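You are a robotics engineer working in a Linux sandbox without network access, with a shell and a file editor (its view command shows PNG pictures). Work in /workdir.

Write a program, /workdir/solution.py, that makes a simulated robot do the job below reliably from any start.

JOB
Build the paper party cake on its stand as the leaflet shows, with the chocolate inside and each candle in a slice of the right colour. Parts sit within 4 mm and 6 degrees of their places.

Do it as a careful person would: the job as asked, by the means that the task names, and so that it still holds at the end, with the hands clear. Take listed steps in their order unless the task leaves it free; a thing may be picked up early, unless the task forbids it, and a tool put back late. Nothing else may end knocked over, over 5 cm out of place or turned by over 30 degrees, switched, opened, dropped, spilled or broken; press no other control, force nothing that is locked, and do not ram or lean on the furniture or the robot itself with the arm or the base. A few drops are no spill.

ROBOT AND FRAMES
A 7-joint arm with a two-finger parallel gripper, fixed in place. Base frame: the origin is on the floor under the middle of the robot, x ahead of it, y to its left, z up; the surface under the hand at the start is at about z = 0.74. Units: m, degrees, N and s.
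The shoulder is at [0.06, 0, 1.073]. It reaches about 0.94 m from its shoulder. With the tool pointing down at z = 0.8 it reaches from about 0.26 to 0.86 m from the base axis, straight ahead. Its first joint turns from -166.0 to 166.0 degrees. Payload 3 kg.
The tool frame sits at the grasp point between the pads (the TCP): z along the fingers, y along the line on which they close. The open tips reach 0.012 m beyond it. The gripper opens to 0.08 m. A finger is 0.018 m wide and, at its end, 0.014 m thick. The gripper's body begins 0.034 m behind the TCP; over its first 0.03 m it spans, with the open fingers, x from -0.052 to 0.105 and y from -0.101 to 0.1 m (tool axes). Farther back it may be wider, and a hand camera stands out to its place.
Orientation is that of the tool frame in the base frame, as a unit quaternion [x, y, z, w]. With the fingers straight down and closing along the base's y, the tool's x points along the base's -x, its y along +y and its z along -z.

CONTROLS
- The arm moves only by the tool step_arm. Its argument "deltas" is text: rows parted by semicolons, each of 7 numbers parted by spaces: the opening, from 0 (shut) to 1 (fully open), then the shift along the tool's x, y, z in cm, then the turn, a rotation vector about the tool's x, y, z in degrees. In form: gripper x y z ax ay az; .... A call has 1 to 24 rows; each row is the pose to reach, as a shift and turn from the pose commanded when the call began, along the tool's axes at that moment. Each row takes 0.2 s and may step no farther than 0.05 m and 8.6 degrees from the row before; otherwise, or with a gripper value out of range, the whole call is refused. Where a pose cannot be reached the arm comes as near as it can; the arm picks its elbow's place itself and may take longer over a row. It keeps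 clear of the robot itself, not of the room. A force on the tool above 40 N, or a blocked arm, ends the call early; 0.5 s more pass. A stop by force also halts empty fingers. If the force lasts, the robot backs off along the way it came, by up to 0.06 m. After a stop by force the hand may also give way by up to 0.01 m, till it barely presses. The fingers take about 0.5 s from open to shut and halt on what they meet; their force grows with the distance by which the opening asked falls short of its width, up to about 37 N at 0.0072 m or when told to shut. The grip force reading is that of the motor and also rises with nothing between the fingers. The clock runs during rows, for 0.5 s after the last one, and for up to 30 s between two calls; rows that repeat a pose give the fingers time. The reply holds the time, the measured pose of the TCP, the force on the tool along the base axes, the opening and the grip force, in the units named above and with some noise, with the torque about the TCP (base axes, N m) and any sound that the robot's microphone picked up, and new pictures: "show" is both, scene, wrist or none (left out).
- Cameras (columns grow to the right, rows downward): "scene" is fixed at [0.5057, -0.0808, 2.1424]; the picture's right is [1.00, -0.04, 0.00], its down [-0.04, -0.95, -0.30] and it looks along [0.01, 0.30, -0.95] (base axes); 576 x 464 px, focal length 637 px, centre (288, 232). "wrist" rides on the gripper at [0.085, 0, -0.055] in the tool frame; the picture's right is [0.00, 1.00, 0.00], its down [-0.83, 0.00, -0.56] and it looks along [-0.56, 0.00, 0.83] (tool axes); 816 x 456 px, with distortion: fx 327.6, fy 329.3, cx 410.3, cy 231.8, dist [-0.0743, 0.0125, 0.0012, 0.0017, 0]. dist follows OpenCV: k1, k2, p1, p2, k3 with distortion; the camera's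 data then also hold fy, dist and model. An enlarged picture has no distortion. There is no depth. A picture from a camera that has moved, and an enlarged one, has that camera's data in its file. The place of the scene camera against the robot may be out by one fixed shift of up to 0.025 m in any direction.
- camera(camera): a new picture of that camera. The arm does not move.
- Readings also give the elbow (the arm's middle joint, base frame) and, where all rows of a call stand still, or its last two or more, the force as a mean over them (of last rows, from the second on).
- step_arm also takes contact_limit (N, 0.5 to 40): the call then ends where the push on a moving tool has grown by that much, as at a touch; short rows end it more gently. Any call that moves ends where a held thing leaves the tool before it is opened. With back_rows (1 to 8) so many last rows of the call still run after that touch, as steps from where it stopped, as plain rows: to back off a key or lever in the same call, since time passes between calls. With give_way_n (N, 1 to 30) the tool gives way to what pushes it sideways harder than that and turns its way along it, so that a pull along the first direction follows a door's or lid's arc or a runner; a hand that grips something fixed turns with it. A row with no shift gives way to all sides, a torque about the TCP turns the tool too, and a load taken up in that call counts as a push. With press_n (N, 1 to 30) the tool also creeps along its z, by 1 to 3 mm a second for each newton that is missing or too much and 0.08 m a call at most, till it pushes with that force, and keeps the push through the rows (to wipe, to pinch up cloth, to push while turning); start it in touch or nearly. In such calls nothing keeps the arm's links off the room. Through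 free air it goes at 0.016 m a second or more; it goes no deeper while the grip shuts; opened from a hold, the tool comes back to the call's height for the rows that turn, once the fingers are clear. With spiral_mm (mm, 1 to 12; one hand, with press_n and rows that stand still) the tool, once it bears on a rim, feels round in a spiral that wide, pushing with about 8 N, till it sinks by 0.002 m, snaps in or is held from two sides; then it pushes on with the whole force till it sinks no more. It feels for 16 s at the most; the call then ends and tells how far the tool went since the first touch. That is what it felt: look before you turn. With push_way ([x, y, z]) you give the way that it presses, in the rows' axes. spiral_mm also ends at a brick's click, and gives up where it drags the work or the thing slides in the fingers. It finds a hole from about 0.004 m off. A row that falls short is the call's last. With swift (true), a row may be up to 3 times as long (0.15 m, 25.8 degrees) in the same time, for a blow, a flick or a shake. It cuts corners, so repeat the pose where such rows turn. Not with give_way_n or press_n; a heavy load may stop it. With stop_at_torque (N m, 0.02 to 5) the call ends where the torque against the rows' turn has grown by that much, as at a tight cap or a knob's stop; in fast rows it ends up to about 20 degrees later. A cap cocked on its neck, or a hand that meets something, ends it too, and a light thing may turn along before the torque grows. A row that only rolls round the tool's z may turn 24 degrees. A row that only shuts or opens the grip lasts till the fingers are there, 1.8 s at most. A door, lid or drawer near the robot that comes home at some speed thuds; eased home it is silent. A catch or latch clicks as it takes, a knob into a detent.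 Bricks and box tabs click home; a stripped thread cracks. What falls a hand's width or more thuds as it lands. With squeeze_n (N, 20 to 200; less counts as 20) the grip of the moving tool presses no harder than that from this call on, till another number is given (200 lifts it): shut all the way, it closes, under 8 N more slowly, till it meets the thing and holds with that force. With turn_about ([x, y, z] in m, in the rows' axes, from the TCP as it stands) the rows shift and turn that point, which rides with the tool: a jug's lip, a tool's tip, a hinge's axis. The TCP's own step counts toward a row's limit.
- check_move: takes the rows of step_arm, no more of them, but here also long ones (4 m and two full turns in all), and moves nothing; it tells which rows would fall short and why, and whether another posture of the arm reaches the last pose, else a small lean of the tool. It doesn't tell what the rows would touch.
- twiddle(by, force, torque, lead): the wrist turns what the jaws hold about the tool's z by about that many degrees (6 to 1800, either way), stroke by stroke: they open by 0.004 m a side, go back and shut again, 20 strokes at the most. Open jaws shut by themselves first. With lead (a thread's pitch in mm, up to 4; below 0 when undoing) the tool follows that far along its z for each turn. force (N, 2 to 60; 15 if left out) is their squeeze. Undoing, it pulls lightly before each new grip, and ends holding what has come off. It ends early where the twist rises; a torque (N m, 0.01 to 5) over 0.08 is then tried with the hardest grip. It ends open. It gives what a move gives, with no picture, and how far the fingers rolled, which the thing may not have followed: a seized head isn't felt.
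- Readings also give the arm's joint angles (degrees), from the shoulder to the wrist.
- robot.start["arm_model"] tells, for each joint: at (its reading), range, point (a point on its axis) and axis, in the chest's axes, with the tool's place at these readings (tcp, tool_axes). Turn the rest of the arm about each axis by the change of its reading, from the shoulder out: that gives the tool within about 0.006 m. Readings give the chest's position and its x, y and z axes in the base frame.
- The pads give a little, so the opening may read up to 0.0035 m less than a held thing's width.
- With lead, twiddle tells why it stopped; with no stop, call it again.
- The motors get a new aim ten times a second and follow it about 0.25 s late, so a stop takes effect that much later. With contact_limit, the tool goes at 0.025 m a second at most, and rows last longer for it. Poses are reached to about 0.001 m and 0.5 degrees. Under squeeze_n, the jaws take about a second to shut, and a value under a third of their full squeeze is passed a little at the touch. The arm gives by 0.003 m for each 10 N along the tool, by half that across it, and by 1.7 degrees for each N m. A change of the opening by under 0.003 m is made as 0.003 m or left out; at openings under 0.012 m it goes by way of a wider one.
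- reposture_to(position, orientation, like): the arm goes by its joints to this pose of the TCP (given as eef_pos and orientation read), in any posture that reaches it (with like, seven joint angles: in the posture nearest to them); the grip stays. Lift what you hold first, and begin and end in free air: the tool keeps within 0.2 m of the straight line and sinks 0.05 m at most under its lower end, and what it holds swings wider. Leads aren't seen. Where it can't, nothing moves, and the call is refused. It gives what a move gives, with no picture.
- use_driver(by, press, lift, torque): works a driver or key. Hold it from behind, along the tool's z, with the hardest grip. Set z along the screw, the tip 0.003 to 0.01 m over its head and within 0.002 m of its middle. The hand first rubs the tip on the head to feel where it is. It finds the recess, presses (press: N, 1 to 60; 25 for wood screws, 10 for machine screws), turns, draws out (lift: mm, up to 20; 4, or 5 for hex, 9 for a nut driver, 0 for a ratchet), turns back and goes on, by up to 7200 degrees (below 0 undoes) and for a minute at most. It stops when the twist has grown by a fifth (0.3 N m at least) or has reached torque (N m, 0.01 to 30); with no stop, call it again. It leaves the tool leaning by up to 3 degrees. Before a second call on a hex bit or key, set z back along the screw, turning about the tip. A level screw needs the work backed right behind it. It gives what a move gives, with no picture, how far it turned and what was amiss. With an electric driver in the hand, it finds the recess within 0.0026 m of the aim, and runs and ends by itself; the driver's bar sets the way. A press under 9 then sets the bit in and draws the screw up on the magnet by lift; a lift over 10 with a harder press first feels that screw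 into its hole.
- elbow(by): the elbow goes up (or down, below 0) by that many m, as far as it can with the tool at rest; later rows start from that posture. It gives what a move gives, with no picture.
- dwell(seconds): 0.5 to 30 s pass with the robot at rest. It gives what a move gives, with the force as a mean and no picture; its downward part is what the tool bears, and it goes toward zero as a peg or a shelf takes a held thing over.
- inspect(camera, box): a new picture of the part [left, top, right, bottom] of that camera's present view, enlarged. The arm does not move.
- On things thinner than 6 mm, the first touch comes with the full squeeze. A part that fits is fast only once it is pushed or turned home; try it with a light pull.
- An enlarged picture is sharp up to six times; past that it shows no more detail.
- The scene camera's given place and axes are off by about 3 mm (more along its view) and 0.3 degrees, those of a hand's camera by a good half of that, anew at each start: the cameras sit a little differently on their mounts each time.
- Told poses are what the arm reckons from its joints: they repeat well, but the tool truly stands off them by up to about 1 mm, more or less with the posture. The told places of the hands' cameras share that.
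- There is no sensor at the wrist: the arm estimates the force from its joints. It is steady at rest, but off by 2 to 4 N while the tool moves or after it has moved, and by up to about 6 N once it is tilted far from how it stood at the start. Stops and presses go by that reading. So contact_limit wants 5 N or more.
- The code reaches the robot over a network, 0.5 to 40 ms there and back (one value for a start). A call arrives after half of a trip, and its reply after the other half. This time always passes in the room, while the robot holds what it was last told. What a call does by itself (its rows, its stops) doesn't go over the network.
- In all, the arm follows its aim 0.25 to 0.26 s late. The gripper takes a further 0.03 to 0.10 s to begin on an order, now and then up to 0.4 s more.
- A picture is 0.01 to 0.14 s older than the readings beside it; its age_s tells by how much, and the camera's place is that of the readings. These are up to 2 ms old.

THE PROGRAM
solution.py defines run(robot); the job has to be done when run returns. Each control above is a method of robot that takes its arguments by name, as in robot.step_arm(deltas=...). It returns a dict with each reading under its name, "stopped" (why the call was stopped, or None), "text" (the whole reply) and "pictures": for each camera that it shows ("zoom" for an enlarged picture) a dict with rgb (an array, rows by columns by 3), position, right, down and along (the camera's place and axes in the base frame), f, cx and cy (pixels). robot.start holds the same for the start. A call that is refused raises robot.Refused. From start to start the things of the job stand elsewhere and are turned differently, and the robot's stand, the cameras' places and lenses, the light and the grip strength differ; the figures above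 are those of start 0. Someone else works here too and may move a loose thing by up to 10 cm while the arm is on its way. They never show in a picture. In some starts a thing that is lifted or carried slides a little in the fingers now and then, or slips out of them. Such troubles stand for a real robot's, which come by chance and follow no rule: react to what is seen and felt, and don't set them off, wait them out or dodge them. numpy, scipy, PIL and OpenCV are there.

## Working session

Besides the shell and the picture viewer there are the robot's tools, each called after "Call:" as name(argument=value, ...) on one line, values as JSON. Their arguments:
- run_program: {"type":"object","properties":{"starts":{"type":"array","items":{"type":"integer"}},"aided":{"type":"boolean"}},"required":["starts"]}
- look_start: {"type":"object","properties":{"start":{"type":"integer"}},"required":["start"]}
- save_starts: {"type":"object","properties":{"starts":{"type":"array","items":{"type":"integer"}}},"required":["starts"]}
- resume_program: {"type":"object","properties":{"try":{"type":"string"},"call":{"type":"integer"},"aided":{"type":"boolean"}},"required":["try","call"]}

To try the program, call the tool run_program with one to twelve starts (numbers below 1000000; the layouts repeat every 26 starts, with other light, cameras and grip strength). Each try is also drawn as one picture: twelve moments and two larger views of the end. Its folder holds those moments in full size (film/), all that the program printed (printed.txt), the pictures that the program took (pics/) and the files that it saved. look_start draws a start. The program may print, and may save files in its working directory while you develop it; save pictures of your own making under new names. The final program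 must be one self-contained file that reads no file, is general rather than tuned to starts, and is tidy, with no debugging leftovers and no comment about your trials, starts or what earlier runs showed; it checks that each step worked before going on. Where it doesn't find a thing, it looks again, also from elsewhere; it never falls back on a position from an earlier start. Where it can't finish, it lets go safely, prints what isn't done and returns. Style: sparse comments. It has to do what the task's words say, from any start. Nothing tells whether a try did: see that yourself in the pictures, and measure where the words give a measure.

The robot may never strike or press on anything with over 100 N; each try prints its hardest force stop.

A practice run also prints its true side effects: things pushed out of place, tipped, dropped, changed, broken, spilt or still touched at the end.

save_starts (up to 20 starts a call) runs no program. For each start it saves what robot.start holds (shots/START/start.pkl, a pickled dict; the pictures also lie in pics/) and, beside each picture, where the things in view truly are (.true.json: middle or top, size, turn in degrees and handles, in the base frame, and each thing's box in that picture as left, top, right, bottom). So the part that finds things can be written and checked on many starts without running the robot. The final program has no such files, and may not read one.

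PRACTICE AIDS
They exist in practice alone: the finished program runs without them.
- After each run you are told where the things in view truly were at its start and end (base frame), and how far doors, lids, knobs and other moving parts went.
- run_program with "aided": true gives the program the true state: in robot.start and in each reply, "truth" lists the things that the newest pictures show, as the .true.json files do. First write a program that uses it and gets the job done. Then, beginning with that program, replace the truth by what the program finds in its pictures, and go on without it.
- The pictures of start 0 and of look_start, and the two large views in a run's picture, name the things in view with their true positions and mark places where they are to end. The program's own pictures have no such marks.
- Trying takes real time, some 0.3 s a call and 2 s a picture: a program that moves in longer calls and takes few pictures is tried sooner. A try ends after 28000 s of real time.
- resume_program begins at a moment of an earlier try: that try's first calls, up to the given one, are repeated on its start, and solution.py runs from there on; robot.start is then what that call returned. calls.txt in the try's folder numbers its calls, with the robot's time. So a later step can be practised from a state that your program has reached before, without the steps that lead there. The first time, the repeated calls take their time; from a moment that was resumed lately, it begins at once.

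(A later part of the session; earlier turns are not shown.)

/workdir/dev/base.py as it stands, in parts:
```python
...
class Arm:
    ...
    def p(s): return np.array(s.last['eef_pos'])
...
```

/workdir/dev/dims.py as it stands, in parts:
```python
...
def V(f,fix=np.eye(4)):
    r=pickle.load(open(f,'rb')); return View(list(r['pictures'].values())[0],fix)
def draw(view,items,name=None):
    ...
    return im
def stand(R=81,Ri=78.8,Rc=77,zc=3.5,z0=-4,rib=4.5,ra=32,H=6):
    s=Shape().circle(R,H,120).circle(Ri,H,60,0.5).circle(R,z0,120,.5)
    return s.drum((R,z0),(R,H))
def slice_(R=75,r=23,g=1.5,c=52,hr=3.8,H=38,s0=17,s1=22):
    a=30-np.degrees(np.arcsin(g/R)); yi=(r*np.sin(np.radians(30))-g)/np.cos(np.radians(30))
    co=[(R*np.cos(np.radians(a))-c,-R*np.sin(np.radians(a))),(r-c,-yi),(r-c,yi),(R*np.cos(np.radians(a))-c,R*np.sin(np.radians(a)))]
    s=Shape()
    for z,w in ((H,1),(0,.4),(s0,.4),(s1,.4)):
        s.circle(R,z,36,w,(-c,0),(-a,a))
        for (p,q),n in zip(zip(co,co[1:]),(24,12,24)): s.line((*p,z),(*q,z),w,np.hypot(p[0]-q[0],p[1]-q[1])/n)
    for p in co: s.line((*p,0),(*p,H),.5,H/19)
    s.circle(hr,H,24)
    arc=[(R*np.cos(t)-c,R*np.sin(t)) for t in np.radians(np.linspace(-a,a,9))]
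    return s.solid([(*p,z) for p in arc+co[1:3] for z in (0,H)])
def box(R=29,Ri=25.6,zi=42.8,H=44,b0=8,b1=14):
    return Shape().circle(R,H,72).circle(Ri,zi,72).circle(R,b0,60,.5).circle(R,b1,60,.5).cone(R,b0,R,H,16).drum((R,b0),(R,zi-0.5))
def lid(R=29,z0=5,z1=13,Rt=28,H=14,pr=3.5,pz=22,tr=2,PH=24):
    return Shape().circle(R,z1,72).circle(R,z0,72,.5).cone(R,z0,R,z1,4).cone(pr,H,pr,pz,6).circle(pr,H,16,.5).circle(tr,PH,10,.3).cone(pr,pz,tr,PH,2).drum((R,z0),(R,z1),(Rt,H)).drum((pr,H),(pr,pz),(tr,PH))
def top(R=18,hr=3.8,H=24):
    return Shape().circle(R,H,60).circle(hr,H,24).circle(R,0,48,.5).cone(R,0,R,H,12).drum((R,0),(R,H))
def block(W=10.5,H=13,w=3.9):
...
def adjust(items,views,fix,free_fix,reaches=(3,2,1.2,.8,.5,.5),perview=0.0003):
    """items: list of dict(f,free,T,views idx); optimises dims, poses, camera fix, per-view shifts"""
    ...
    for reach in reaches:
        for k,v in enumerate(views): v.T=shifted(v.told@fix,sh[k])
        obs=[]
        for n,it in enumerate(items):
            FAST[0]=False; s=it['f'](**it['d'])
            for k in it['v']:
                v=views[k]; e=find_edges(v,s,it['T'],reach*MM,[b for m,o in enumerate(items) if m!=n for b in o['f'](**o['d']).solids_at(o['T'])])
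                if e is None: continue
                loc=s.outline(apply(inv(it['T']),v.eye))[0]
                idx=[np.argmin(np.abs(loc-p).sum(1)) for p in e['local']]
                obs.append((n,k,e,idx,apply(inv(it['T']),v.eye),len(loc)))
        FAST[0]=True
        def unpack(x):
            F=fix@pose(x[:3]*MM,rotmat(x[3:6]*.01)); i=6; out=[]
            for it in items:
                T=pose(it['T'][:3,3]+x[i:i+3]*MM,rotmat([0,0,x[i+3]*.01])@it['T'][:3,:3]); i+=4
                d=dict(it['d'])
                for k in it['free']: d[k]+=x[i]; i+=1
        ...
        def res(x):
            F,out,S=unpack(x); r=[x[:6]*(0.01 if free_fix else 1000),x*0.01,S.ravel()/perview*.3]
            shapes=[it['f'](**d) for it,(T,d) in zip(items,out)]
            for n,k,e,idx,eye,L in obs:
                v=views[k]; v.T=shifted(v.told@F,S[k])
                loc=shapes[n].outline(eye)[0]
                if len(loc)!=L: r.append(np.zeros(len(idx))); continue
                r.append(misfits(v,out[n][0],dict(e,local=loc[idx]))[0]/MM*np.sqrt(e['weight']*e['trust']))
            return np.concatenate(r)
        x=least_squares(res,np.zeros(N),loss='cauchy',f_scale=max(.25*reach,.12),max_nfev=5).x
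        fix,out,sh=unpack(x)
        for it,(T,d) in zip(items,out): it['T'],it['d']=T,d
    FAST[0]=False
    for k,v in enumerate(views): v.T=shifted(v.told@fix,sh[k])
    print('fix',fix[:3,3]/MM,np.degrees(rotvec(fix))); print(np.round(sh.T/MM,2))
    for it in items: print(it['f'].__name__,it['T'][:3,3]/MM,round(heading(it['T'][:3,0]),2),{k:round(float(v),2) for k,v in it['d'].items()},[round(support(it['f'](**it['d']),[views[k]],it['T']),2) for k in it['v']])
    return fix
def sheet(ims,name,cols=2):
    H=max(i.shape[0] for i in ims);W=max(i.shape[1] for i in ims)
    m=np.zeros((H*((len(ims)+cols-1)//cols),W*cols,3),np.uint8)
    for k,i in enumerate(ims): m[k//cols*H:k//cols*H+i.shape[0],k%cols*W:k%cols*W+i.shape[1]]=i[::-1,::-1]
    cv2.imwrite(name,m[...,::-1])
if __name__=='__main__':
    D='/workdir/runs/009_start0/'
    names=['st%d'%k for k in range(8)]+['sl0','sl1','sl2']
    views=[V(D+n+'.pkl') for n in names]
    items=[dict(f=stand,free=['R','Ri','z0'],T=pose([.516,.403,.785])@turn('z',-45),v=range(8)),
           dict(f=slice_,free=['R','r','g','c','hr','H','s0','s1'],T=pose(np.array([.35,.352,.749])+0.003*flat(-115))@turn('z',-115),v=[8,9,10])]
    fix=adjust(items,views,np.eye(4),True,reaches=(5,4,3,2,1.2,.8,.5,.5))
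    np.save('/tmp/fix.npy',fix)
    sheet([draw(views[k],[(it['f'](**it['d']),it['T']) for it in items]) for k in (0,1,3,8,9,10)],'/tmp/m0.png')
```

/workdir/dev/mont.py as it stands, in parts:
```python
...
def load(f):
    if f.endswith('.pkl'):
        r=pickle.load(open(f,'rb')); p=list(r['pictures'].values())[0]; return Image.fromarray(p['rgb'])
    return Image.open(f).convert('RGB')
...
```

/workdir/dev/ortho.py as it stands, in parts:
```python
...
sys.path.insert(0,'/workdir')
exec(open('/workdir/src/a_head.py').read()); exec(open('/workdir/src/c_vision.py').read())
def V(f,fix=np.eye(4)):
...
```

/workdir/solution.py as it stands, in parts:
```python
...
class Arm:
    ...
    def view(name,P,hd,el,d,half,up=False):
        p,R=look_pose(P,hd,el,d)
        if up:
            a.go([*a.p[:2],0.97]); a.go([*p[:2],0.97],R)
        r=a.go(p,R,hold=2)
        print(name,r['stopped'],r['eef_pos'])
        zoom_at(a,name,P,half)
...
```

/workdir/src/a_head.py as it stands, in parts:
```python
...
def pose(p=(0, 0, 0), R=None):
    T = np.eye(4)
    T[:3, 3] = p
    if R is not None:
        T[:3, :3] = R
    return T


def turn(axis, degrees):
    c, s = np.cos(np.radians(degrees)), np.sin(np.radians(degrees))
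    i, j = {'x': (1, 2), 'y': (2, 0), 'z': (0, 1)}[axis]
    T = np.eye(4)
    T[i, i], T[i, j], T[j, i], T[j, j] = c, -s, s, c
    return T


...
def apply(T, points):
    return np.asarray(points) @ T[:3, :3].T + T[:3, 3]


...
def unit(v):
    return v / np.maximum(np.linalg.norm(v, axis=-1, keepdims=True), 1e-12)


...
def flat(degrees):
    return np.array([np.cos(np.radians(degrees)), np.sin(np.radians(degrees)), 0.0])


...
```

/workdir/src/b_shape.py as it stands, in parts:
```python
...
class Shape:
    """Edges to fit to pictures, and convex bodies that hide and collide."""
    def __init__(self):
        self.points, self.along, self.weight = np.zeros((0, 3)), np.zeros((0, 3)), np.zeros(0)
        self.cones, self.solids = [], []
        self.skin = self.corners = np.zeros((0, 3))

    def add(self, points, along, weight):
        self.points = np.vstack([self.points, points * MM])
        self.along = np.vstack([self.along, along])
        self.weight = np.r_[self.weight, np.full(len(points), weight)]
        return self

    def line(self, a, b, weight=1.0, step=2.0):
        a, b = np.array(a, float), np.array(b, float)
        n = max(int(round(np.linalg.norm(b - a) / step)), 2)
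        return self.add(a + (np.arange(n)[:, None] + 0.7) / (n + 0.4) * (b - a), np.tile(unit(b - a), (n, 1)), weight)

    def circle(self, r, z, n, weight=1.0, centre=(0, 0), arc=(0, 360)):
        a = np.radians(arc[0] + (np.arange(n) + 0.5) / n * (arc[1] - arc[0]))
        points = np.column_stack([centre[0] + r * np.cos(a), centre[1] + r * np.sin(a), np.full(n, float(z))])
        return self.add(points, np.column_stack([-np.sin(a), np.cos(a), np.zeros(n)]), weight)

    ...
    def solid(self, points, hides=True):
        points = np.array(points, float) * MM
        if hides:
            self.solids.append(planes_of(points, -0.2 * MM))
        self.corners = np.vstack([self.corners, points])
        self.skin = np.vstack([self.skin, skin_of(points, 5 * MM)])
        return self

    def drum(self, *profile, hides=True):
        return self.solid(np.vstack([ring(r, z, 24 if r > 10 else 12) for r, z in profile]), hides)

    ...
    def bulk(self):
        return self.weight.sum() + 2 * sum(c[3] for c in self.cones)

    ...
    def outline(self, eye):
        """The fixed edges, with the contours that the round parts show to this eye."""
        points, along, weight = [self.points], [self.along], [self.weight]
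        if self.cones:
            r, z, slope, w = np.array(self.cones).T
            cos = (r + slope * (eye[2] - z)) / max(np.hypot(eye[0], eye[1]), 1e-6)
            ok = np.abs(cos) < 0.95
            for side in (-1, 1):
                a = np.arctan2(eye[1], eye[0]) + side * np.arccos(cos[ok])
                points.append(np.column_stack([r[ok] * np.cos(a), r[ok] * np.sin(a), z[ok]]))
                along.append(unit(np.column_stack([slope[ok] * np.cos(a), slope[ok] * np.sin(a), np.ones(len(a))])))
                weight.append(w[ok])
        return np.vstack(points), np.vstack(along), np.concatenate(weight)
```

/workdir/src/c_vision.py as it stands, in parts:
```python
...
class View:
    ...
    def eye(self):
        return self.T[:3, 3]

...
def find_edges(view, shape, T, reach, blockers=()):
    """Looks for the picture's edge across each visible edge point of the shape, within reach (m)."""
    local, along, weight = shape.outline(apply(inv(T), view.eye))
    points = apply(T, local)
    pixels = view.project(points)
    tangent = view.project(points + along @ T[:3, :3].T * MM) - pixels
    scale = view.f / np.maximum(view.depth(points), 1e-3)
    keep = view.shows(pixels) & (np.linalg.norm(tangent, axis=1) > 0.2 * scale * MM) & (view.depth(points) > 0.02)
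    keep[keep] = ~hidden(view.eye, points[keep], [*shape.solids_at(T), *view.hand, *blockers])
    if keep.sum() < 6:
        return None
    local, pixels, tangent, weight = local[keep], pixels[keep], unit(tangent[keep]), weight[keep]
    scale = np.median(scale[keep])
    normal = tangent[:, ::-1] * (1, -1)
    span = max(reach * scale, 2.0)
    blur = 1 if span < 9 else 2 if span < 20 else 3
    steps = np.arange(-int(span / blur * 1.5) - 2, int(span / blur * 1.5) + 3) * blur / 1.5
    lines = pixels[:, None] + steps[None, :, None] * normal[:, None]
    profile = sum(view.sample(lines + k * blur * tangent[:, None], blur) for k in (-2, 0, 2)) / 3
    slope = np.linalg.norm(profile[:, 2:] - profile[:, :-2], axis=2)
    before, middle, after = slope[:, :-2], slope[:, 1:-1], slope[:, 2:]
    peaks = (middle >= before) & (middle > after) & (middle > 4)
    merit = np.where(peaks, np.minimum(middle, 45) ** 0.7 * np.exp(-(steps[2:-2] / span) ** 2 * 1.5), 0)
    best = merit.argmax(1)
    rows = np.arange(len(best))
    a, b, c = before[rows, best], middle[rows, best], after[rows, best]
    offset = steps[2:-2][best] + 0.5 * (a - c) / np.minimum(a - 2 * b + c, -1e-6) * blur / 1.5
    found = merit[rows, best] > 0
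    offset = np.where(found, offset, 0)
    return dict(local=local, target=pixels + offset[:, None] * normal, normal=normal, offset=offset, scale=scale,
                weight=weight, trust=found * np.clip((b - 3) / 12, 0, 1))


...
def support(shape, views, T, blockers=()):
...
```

View /tmp/m0.png

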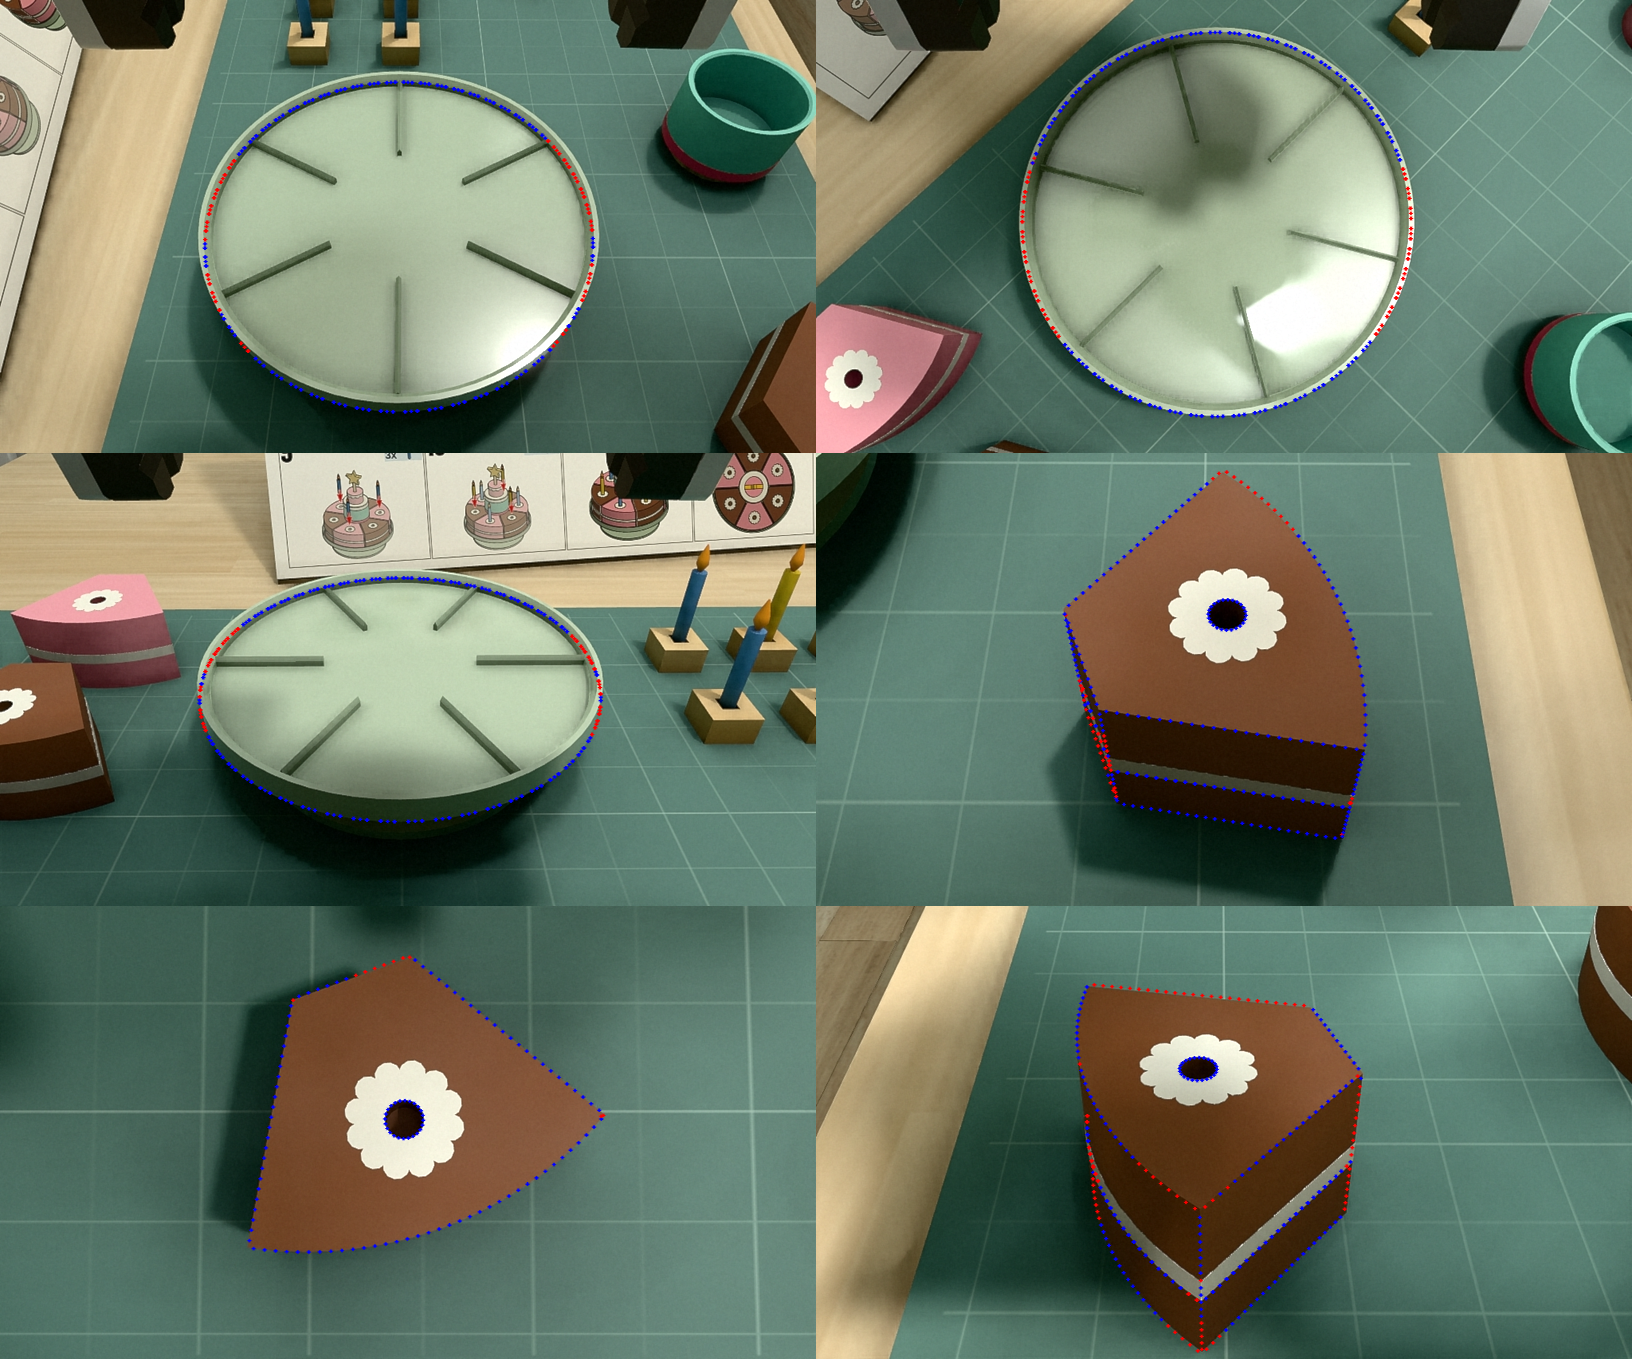

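```bash
cd /workdir; python3 - <<'EOF'
import re
s=open('src/b_shape.py').read()
s=s.replace("""        self.points, self.along, self.weight = np.zeros((0, 3)), np.zeros((0, 3)), np.zeros(0)
""","""        self.edges = np.zeros((0, 8))  # point, direction, weight, and +1 or -1 where the inner side is lighter or darker
""")
s=s.replace("""    def add(self, points, along, weight):
        self.points = np.vstack([self.points, points * MM])
        self.along = np.vstack([self.along, along])
        self.weight = np.r_[self.weight, np.full(len(points), weight)]
        return self
""","""    def add(self, points, along, weight, inside):
        rows = np.column_stack([points * MM, along, np.tile((weight, inside), (len(points), 1))])
        self.edges = np.vstack([self.edges, rows])
        return self
""")
s=s.replace("def line(self, a, b, weight=1.0, step=2.0):","def line(self, a, b, weight=1.0, step=2.0, inside=0):")
s=s.replace("        return self.add(a + (np.arange(n)[:, None] + 0.7) / (n + 0.4) * (b - a), np.tile(unit(b - a), (n, 1)), weight)","        points = a + (np.arange(n)[:, None] + 0.7) / (n + 0.4) * (b - a)\n        return self.add(points, np.tile(unit(b - a), (n, 1)), weight, inside)")
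s=s.replace("arc=(0, 360)):","arc=(0, 360), inside=0):").replace("np.zeros(n)]), weight)","np.zeros(n)]), weight, inside)")
s=s.replace("self.weight.sum() + 2","self.edges[:, 6].sum() + 2")
i=s.index("        points, along, weight = [self.points]")
s=s[:i]+"""        rows = [self.edges]
        if self.cones:
            r, z, slope, weight = np.array(self.cones).T
            cos = (r + slope * (eye[2] - z)) / max(np.hypot(eye[0], eye[1]), 1e-6)
            for side in (-1, 1):
                a = np.arctan2(eye[1], eye[0]) + side * np.arccos(np.clip(cos, -1, 1))
                along = unit(np.column_stack([slope * np.cos(a), slope * np.sin(a), np.ones(len(a))]))
                rows.append(np.column_stack([r * np.cos(a), r * np.sin(a), z, along, weight, 0 * z])[np.abs(cos) < 0.95])
        return np.vstack(rows)


"""
open('src/b_shape.py','w').write(s)
s=open('src/c_vision.py').read()
s=s.replace("""    local, along, weight = shape.outline(apply(inv(T), view.eye))
    points = apply(T, local)
""","""    rows = shape.outline(apply(inv(T), view.eye))
    points = apply(T, rows[:, :3])
""").replace("points + along @","points + rows[:, 3:6] @")
s=s.replace("local, pixels, tangent, weight = local[keep], pixels[keep], unit(tangent[keep]), weight[keep]","rows, pixels, tangent = rows[keep], pixels[keep], unit(tangent[keep])")
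s=s.replace("""    slope = np.linalg.norm(profile[:, 2:] - profile[:, :-2], axis=2)
""","""    change = profile[:, 2:] - profile[:, :-2]
    slope = np.linalg.norm(change, axis=2) * (change.sum(2) * rows[:, 7:] >= 0)
""")
s=s.replace("np.minimum(middle, 45) ** 0.7","np.minimum(middle, 80) ** 0.7")
s=s.replace("""    rows = np.arange(len(best))
    a, b, c = before[rows, best], middle[rows, best], after[rows, best]
""","""    a, b, c = (m[np.arange(len(best)), best] for m in (before, middle, after))
""").replace("merit[rows, best] > 0","merit.max(1) > 0")
s=s.replace("""    return dict(local=local, target=pixels + offset[:, None] * normal, normal=normal, offset=offset, scale=scale,
                weight=weight, trust=""","""    return dict(local=rows[:, :3], target=pixels + offset[:, None] * normal, normal=normal, offset=offset,
                scale=scale, weight=rows[:, 6], trust=""")
open('src/c_vision.py','w').write(s)
s=open('dev/dims.py').read()
s=s.replace("v.eye))[0]\n","v.eye))[:,:3]\n").replace("outline(eye)[0]","outline(eye)[:,:3]")
s=s.replace("Shape().circle(R,H,120).circle(Ri,H,60,0.5).circle(R,z0,120,.5)","Shape().circle(R,H,120,inside=1).circle(R,z0,120,.5,inside=1)")
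s=s.replace("def stand(R=81,","def stand(R=80,")
s=s.replace(".circle(R,H,72).circle(Ri,zi,72)",".circle(R,H,72,inside=1).circle(Ri,zi,72,inside=-1)").replace("s.circle(hr,H,24)","s.circle(hr,H,24,inside=-1)").replace(".circle(hr,H,24).circle(R,0",".circle(hr,H,24,inside=-1).circle(R,0")
s=s.replace("(0.01 if free_fix else 1000)","(0.1 if free_fix else 1000)")
i=s.index("if __name__")
s=s[:i]+"""if __name__=='__main__':
    D='/workdir/runs/009_start0/'
    names=['sl0','sl1','sl2','box0','box1','box2','lid0','lid1','lid2','top0','top1']
    views=[V(D+n+'.pkl') for n in names]+[V('/workdir/runs/004_start0/'+n+'.pkl') for n in ('slice','slice2','box','box2','lid','lid2','top','top2')]
    items=[dict(f=slice_,free=[],T=pose(np.array([.35,.352,.749])+0.003*flat(-115))@turn('z',-115),v=[0,1,2,11,12]),
       dict(f=box,free=[],T=pose([.445,.238,.749]),v=[3,4,5,13,14]),dict(f=lid,free=[],T=pose([.563,.103,.749]),v=[6,7,8,15,16]),dict(f=top,free=[],T=pose([.618,.178,.749]),v=[9,10,17,18])]
    fix=adjust(items,views,np.eye(4),True,reaches=(4,3,2,1.5))
    for it,fr in zip(items,(['R','r','g','c','hr','s0','s1'],['Ri','zi','b0','b1'],['z0','z1','H','pr','pz','tr'],['hr','H'])): it['free']=fr
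    fix=adjust(items,views,fix,True,reaches=(1.5,1.2,.8,.5,.5))
    np.save('/tmp/fix.npy',fix)
    sheet([draw(views[k],[(it['f'](**it['d']),it['T']) for it in items]) for k in (1,2,13,4,6,7,9,18)],'/tmp/m0.png')
    views=[V(D+'st%d.pkl'%k) for k in range(8)]
    items=[dict(f=stand,free=['R','z0'],T=pose([.516,.403,.785])@turn('z',-45),v=range(8))]
    adjust(items,views,fix,False,reaches=(5,4,3,2,1.2,.8,.5,.5))
"""
open('dev/dims.py','w').write(s)
EOF
export OMP_NUM_THREADS=1; time timeout 500 python3 dev/dims.py
```

```text
fix [-1.821 -1.054 -2.159] [ 0.631 -0.033  0.09 ]
[[ 0.18 -0.44 -0.36 -0.03 -0.96  0.42  0.48 -0.74  0.02  0.06 -0.17  0.6   0.07 -0.87  0.11 -0.43  0.26  0.02  0.1 ]
 [-0.08 -0.25  0.04 -0.77 -0.06 -0.96 -0.22  0.08 -0.28 -0.05  0.01  0.17  0.06  0.19  0.17  0.08  0.57 -0.74  0.4 ]
 [-0.02 -0.28  0.38  0.63  0.24 -0.2  -0.64  1.69 -5.06  0.67 -0.15  0.35 -0.34 -0.02 -0.75  1.4  -5.27  0.71 -5.89]]
slice_ [350.003 349.148 750.465] -114.71 {'R': 75.0, 'r': 23.0, 'g': 1.5, 'c': 52.0, 'hr': 3.8, 'H': 38.0, 's0': 17.0, 's1': 22.0} [np.float64(0.56), np.float64(0.71), np.float64(0.52), np.float64(0.6), np.float64(0.7)]
box [446.762 236.831 749.44 ] 0.1 {'R': 29.0, 'Ri': 25.6, 'zi': 42.8, 'H': 44.0, 'b0': 8.0, 'b1': 14.0} [np.float64(0.73), np.float64(0.74), np.float64(0.79), np.float64(0.69), np.float64(0.8)]
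lid [564.053 102.741 744.567] -0.11 {'R': 29.0, 'z0': 5.0, 'z1': 13.0, 'Rt': 28.0, 'H': 14.0, 'pr': 3.5, 'pz': 22.0, 'tr': 2.0, 'PH': 24.0} [np.float64(0.23), np.float64(0.36), np.float64(0.95), np.float64(0.39), np.float64(0.95)]
top [619.431 177.423 742.893] -0.01 {'R': 18.0, 'hr': 3.8, 'H': 24.0} [np.float64(0.33), np.float64(0.28), np.float64(0.31), np.float64(1.0)]
fix [-1.499 -2.751 -2.999] [ 0.121 -0.119  0.097]
[[ 0.   -0.45 -0.    0.25 -0.    0.38  0.04  0.06 -0.09 -0.01 -0.03  0.05 -0.01 -0.19 -0.04 -0.02  0.02  0.    0.04]
 [ 0.16 -0.02 -0.09  0.11  0.01 -0.38 -0.05 -0.01  0.04 -0.04  0.03 -0.04  0.24 -0.05  0.73 -0.02  0.98 -0.59  0.53]
 [-0.54 -0.01  0.05  0.19 -0.04  0.08  0.95  0.67 -7.04 -0.01 -0.02  0.04 -0.05 -0.02 -0.18  0.15 -7.11  0.53 -7.3 ]]
slice_ [349.562 348.396 750.181] -114.69 {'R': 75.43, 'r': 24.0, 'g': 1.35, 'c': 53.44, 'hr': 3.68, 'H': 38.0, 's0': 20.11, 's1': 20.11} [np.float64(0.96), np.float64(0.99), np.float64(0.94), np.float64(0.98), np.float64(0.97)]
box [446.705 237.295 750.047] 0.12 {'R': 29.0, 'Ri': 25.89, 'zi': 42.99, 'H': 44.0, 'b0': 9.56, 'b1': 15.87} [np.float64(0.95), np.float64(0.96), np.float64(0.98), np.float64(0.9), np.float64(0.98)]
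lid [563.94  102.994 745.961] -0.08 {'R': 29.0, 'z0': 5.56, 'z1': 10.8, 'Rt': 28.0, 'H': 11.96, 'pr': 3.47, 'pz': 22.54, 'tr': 1.93, 'PH': 24.0} [np.float64(0.49), np.float64(0.23), np.float64(0.94), np.float64(0.53), np.float64(0.94)]
top [619.505 177.485 742.792] 0.0 {'R': 18.0, 'hr': 3.81, 'H': 23.8} [np.float64(0.33), np.float64(0.3), np.float64(0.33), np.float64(1.0)]
fix [-1.499 -2.751 -2.999] [ 0.121 -0.119  0.097]
[[ 0.34 -0.3  -0.01  0.65 -0.    0.01 -0.06  0.71]
 [ 0.07  0.69  0.13 -0.17 -0.18  0.03  0.01 -0.07]
 [-0.33 -0.04  0.13 -0.05  0.01  0.1   0.04 -0.06]]
stand [517.436 402.72  786.555] -46.75 {'R': 80.84, 'Ri': 78.8, 'Rc': 77.0, 'zc': 3.5, 'z0': -4.0, 'rib': 4.5, 'ra': 32.0, 'H': 6.0} [np.float64(0.97), np.float64(0.99), np.float64(0.87), np.float64(0.88), np.float64(0.95), np.float64(0.98), np.float64(0.98), np.float64(0.99)]
real	0m16.303s
user	0m15.823s
sys	0m0.381s
```

View /tmp/m0.png

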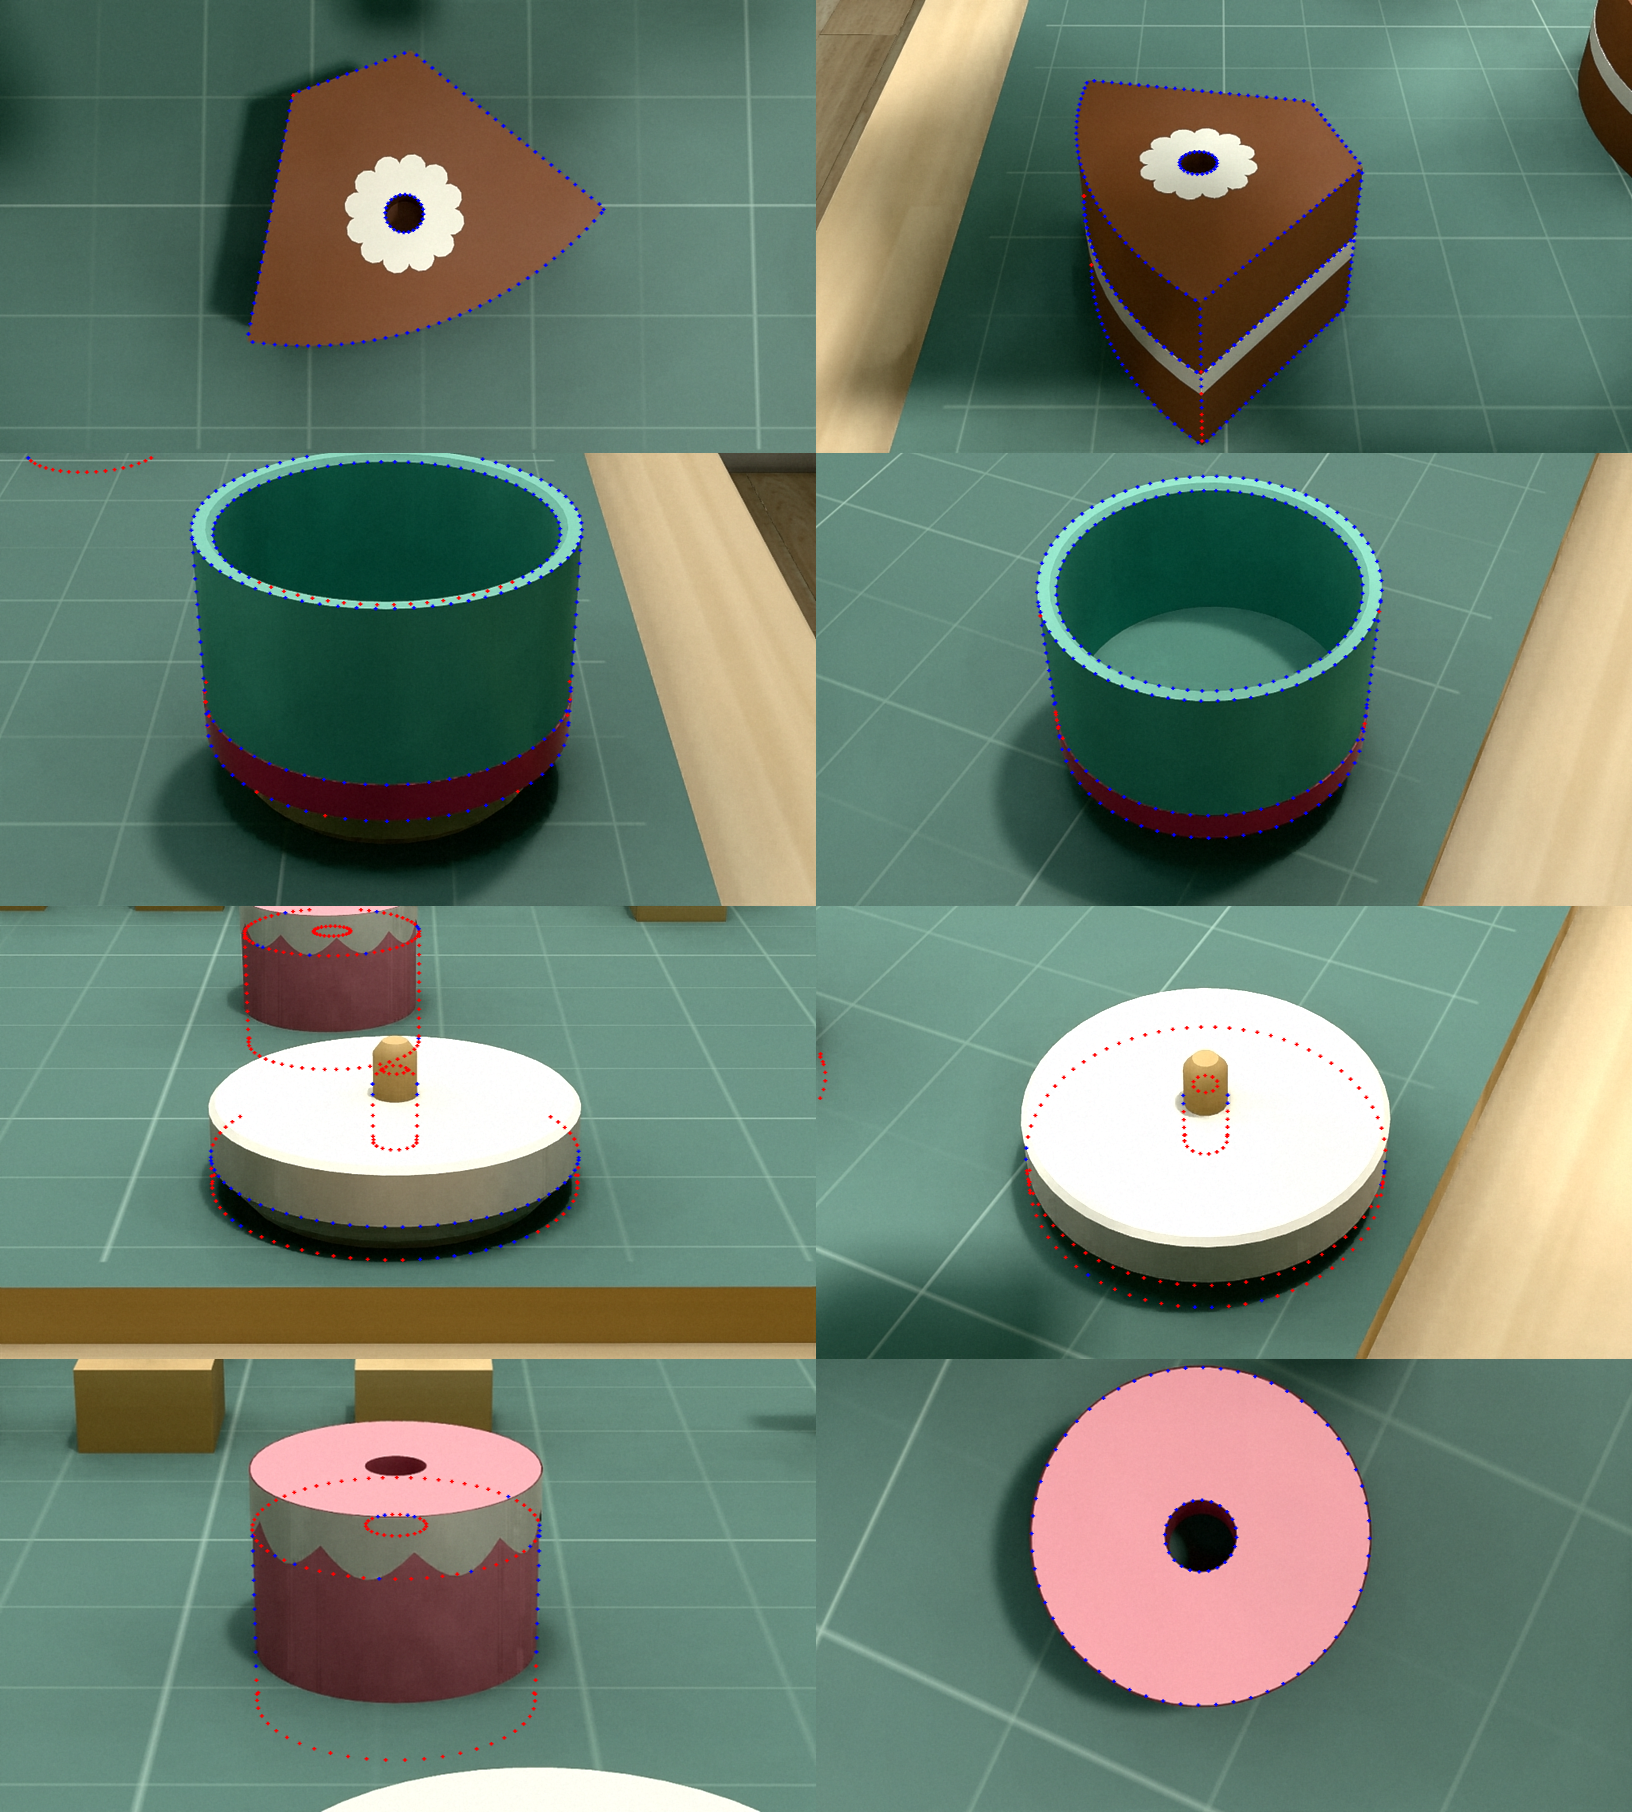

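```bash
cd /workdir; python3 - <<'EOF'
s=open('dev/dims.py').read()
s=s.replace("def slice_(R=75,r=23,g=1.5,c=52,hr=3.8,H=38,s0=17,s1=22):","def slice_(R=75.5,r=24,g=1.35,c=53.5,hr=3.7,H=38,s0=16,s1=20):")
s=s.replace("    s=Shape()\n    for z,w in ((H,1),(0,.4),(s0,.4),(s1,.4)):\n        s.circle(R,z,36,w,(-c,0),(-a,a))","    s=Shape(); co=co[::-1]\n    for z,w,ins in ((H,1,0),(0,.4,0),(s0,.4,1),(s1,.4,-1)):\n        s.circle(R,z,36,w,(-c,0),(-a,a),ins)")
s=s.replace("np.hypot(p[0]-q[0],p[1]-q[1])/n)\n    for p in co","np.hypot(p[0]-q[0],p[1]-q[1])/n,ins)\n    for p in co")
s=s.replace("Ri=25.6,zi=42.8,H=44,b0=8,b1=14","Ri=25.9,zi=43,H=44,b0=9.6,b1=16")
s=s.replace("Shape().circle(R,z1,72).circle(R,z0,72,.5)","Shape().circle(R,z1,72,inside=1).circle(R,z0,72,.5)")
s=s.replace("def stand(R=80,Ri=78.8,Rc=77,zc=3.5,z0=-4,rib=4.5,ra=32,H=6):","def stand(R=81,Ri=79,Rw=76.5,zw=3.5,z0=-4,zf=0,rib=5,sh=3,w=1,ra=32,H=6,fine=0):")
s=s.replace("    return s.drum((R,z0),(R,H))","""    if fine:
        s.circle(Ri,H,240,.5).circle(Rw,zw,240,.5).circle(Rw,zf,240,.5,arc=(-60,60))
    for k in range(6):
        M=turn('z',60*k)
        for y,z in ((0,rib),(-w,zf),(w,zf))+(((-w,sh),(w,sh)) if fine else ()): s.line(*apply(M,[(ra+2,y,z),(72,y,z)]),.5,(70-ra)/14)
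        if fine: s.line(*apply(M,[(ra,-w,zf+.3),(ra,-w,sh)]),1,1)
        s.solid(apply(M,[(x,y,z) for x in (ra,77) for y,z in ((0,rib),(-w,zf-1),(w,zf-1),(-w,sh),(w,sh))]))
    return s.drum((R,z0),(R,zf))""")
i=s.index("if __name__")
s=s[:i]+"""if __name__=='__main__':
    D='/workdir/runs/009_start0/'; E='/workdir/runs/004_start0/'
    fix=np.load('/tmp/fix.npy')
    names=['sl0','sl1','sl2','box0','box1','box2','lid0','lid1','lid2','top0','top1']
    views=[V(D+n+'.pkl') for n in names]+[V(E+n+'.pkl') for n in ('slice','slice2','box','box2','lid','lid2','top','top2')]+[V(D+'st%d.pkl'%k) for k in range(8)]
    items=[dict(f=slice_,free=[],T=pose([.3496,.3484,.7502])@turn('z',-114.7),v=[0,1,2,11,12]),
       dict(f=box,free=[],T=pose([.4467,.2373,.750]),v=[3,4,5,13,14]),dict(f=lid,free=[],T=pose([.564,.103,.750]),v=[6,7,8,15,16]),dict(f=top,free=[],T=pose([.6195,.1775,.750]),v=[9,10,17,18]),
       dict(f=stand,free=[],T=pose([.5174,.4027,.7865])@turn('z',-45),v=range(19,27))]
    fix=adjust(items,views,fix,True,reaches=(2,1.5))
    for it,fr in zip(items,(['R','r','g','c','hr','s0','s1'],['Ri','zi','b0','b1'],['z0','z1','H','pr','pz','tr'],['hr','H'],['R','z0'])): it['free']=fr
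    fix=adjust(items,views,fix,True,reaches=(1.2,.8,.5))
    np.save('/tmp/fix2.npy',fix)
    ims=[draw(views[k],[(it['f'](**it['d']),it['T']) for it in items]) for k in (6,9)]
    views=[V(D+'rim%d.pkl'%k) for k in range(3)]+[V(D+'st%d.pkl'%k) for k in (2,3)]
    it=items[-1]; it['d']['fine']=1; it['v']=range(5); it['free']=['Ri','Rw','zw','zf','rib','sh','w']
    adjust([it],views,fix,False,reaches=(1,.8,.5,.4))
    ims+=[draw(views[k],[(it['f'](**it['d']),it['T'])]) for k in (0,1,2)]
    views=[V(D+n+'.pkl') for n in ('star0','star1','cand0','c0','c3')]+[V(E+'star.pkl'),V(E+'cand.pkl')]
    A=pose([.7335,.1725,.750])@turn('z',-45); B=pose([.6205,.3005,.750])@turn('z',-45)
    items=[dict(f=block,free=['W','H','w'],T=A,v=[0,1,5]),dict(f=star,free=['r','zc','R','ri','t'],T=A,v=[0,1,5]),dict(f=block,free=['W','H','w'],T=B,v=[2,3,4,6]),dict(f=candle,free=['r','H','fr','fz','fb'],T=B,v=[2,3,4,6])]
    adjust(items,views,fix,False,reaches=(2,1.5,1,.8,.5,.4))
    ims+=[draw(views[k],[(it['f'](**it['d']),it['T']) for it in items]) for k in (0,1,2)]
    sheet(ims,'/tmp/m0.png')
"""
s=s.replace("[round(support(it['f'](**it['d']),[views[k]],it['T']),2)","[round(float(support(it['f'](**it['d']),[views[k]],it['T'])),2)")
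open('dev/dims.py','w').write(s)
EOF
export OMP_NUM_THREADS=1; time timeout 550 python3 dev/dims.py
```

```text
fix [-1.785 -2.978 -2.865] [ 0.154 -0.039  0.069]
[[ 0.09 -0.26 -0.17  0.15 -0.09  0.15  0.28 -0.24 -0.05 -0.05 -0.11  0.09  0.19 -0.37  0.01 -0.17  0.31 -0.04  0.29  0.08 -0.31 -0.09  0.29 -0.02 -0.03 -0.13  0.43]
 [-0.09  0.08 -0.07  0.1  -0.05 -0.14 -0.2  -0.06  0.13 -0.09  0.08 -0.12  0.32 -0.11  0.45 -0.07  0.49 -0.58  0.45 -0.    0.51  0.03 -0.5  -0.03  0.03  0.06 -0.1 ]
 [-0.46  0.02  0.05  0.22  0.01 -0.    0.18 -0.13  0.15 -0.08 -0.2   0.1   0.02  0.01 -0.26 -0.32  0.02  0.19  0.08 -0.22 -0.08  0.24  0.   -0.07  0.17  0.11 -0.11]]
slice_ [349.531 348.263 749.866] -114.66 {'R': 75.5, 'r': 24.0, 'g': 1.35, 'c': 53.5, 'hr': 3.7, 'H': 38.0, 's0': 16.0, 's1': 20.0} [0.9, 0.99, 0.83, 0.89, 0.97]
box [446.535 237.256 749.701] -1.09 {'R': 29.0, 'Ri': 25.9, 'zi': 43.0, 'H': 44.0, 'b0': 9.6, 'b1': 16.0} [0.94, 0.97, 0.98, 0.9, 0.97]
lid [564.026 102.791 750.715] 0.5 {'R': 29.0, 'z0': 5.0, 'z1': 13.0, 'Rt': 28.0, 'H': 14.0, 'pr': 3.5, 'pz': 22.0, 'tr': 2.0, 'PH': 24.0} [0.91, 0.91, 0.95, 0.86, 0.95]
top [619.442 177.562 749.956] -0.92 {'R': 18.0, 'hr': 3.8, 'H': 24.0} [0.97, 0.98, 0.98, 1.0]
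stand [517.309 402.7   785.81 ] -44.95 {'R': 81.0, 'Ri': 79.0, 'Rw': 76.5, 'zw': 3.5, 'z0': -4.0, 'zf': 0.0, 'rib': 5.0, 'sh': 3.0, 'w': 1.0, 'ra': 32.0, 'H': 6.0, 'fine': 0.0} [0.85, 0.78, 0.86, 0.86, 0.73, 0.86, 0.89, 0.81]
fix [-1.534 -2.776 -2.959] [ 0.172 -0.099  0.115]
[[ 0.02 -0.32 -0.06  0.22 -0.05  0.28  0.29 -0.23  0.01 -0.03 -0.02  0.02  0.12 -0.31 -0.04 -0.03  0.23  0.01  0.21  0.19 -0.26 -0.03  0.43 -0.    0.02 -0.08  0.52]
 [ 0.02  0.04 -0.06  0.2   0.03 -0.12 -0.01  0.05  0.17 -0.09  0.06 -0.15  0.28 -0.01  0.64 -0.07  0.74 -0.59  0.48  0.02  0.61  0.04 -0.43 -0.09  0.04  0.05 -0.1 ]
 [-0.53 -0.06  0.06  0.31 -0.03  0.    0.01 -0.38 -0.04 -0.11 -0.33  0.1  -0.04  0.03 -0.28 -0.66 -0.07  0.15  0.08 -0.24 -0.07  0.25 -0.02  0.01  0.16  0.1  -0.08]]
slice_ [349.533 348.343 749.977] -114.71 {'R': 75.5, 'r': 24.05, 'g': 1.37, 'c': 53.51, 'hr': 3.68, 'H': 38.0, 's0': 14.73, 's1': 20.11} [0.95, 0.99, 0.93, 0.98, 0.98]
box [446.597 237.37  749.864] -1.09 {'R': 29.0, 'Ri': 25.89, 'zi': 42.99, 'H': 44.0, 'b0': 9.53, 'b1': 15.89} [0.95, 0.97, 0.98, 0.9, 0.97]
lid [564.041 102.935 749.741] 0.43 {'R': 29.0, 'z0': 5.9, 'z1': 13.96, 'Rt': 28.0, 'H': 14.99, 'pr': 3.46, 'pz': 22.71, 'tr': 1.94, 'PH': 24.0} [0.93, 0.97, 0.95, 0.93, 0.95]
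top [619.48  177.548 750.073] -0.88 {'R': 18.0, 'hr': 3.79, 'H': 23.98} [0.97, 0.98, 0.98, 1.0]
stand [517.373 402.695 786.057] -45.03 {'R': 80.95, 'Ri': 79.0, 'Rw': 76.5, 'zw': 3.5, 'z0': -3.89, 'zf': 0.0, 'rib': 5.0, 'sh': 3.0, 'w': 1.0, 'ra': 32.0, 'H': 6.0, 'fine': 0.0} [0.86, 0.79, 0.86, 0.86, 0.73, 0.86, 0.89, 0.81]
fix [-1.534 -2.776 -2.959] [ 0.172 -0.099  0.115]
[[ 0.03  0.06 -0.06 -0.1   0.38]
 [-0.02 -0.54  0.1   0.02 -0.47]
 [-0.01  0.02 -0.02  0.09 -0.08]]
stand [517.344 402.667 785.992] -44.97 {'R': 80.95, 'Ri': 78.82, 'Rw': 76.85, 'zw': 2.92, 'z0': -3.89, 'zf': 0.03, 'rib': 4.51, 'sh': 2.47, 'w': 1.0, 'ra': 32.0, 'H': 6.0, 'fine': 1.0} [0.43, 0.55, 0.47, 0.8, 0.82]
fix [-1.534 -2.776 -2.959] [ 0.172 -0.099  0.115]
[[-0.   -0.1   0.11 -0.1  -0.06  0.14  0.06]
 [ 0.02  0.   -0.    0.05  0.01 -0.72 -0.23]
 [-0.01  0.04  0.05 -0.24 -0.06 -0.03  0.08]]
block [733.153 172.4   750.116] -45.07 {'W': 11.05, 'H': 13.98, 'w': 3.92} [0.91, 0.92, 0.9]
star [733.129 172.421 754.879] -45.01 {'r': 3.47, 'zc': 45.26, 'R': 18.97, 'ri': 8.53, 't': 3.63} [0.92, 0.99, 0.96]
block [619.624 299.655 750.568] -44.99 {'W': 11.02, 'H': 13.93, 'w': 3.89} [0.91, 0.91, 0.9, 0.9]
candle [619.633 299.672 750.275] -45.0 {'r': 3.47, 'H': 52.1, 'fr': 3.0, 'fz': 56.7, 'fb': 1.01, 'FH': 66.0, 'ft': 0.4} [0.93, 0.95, 0.97, 0.96]
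real	0m24.389s
user	0m23.999s
sys	0m0.299s
```

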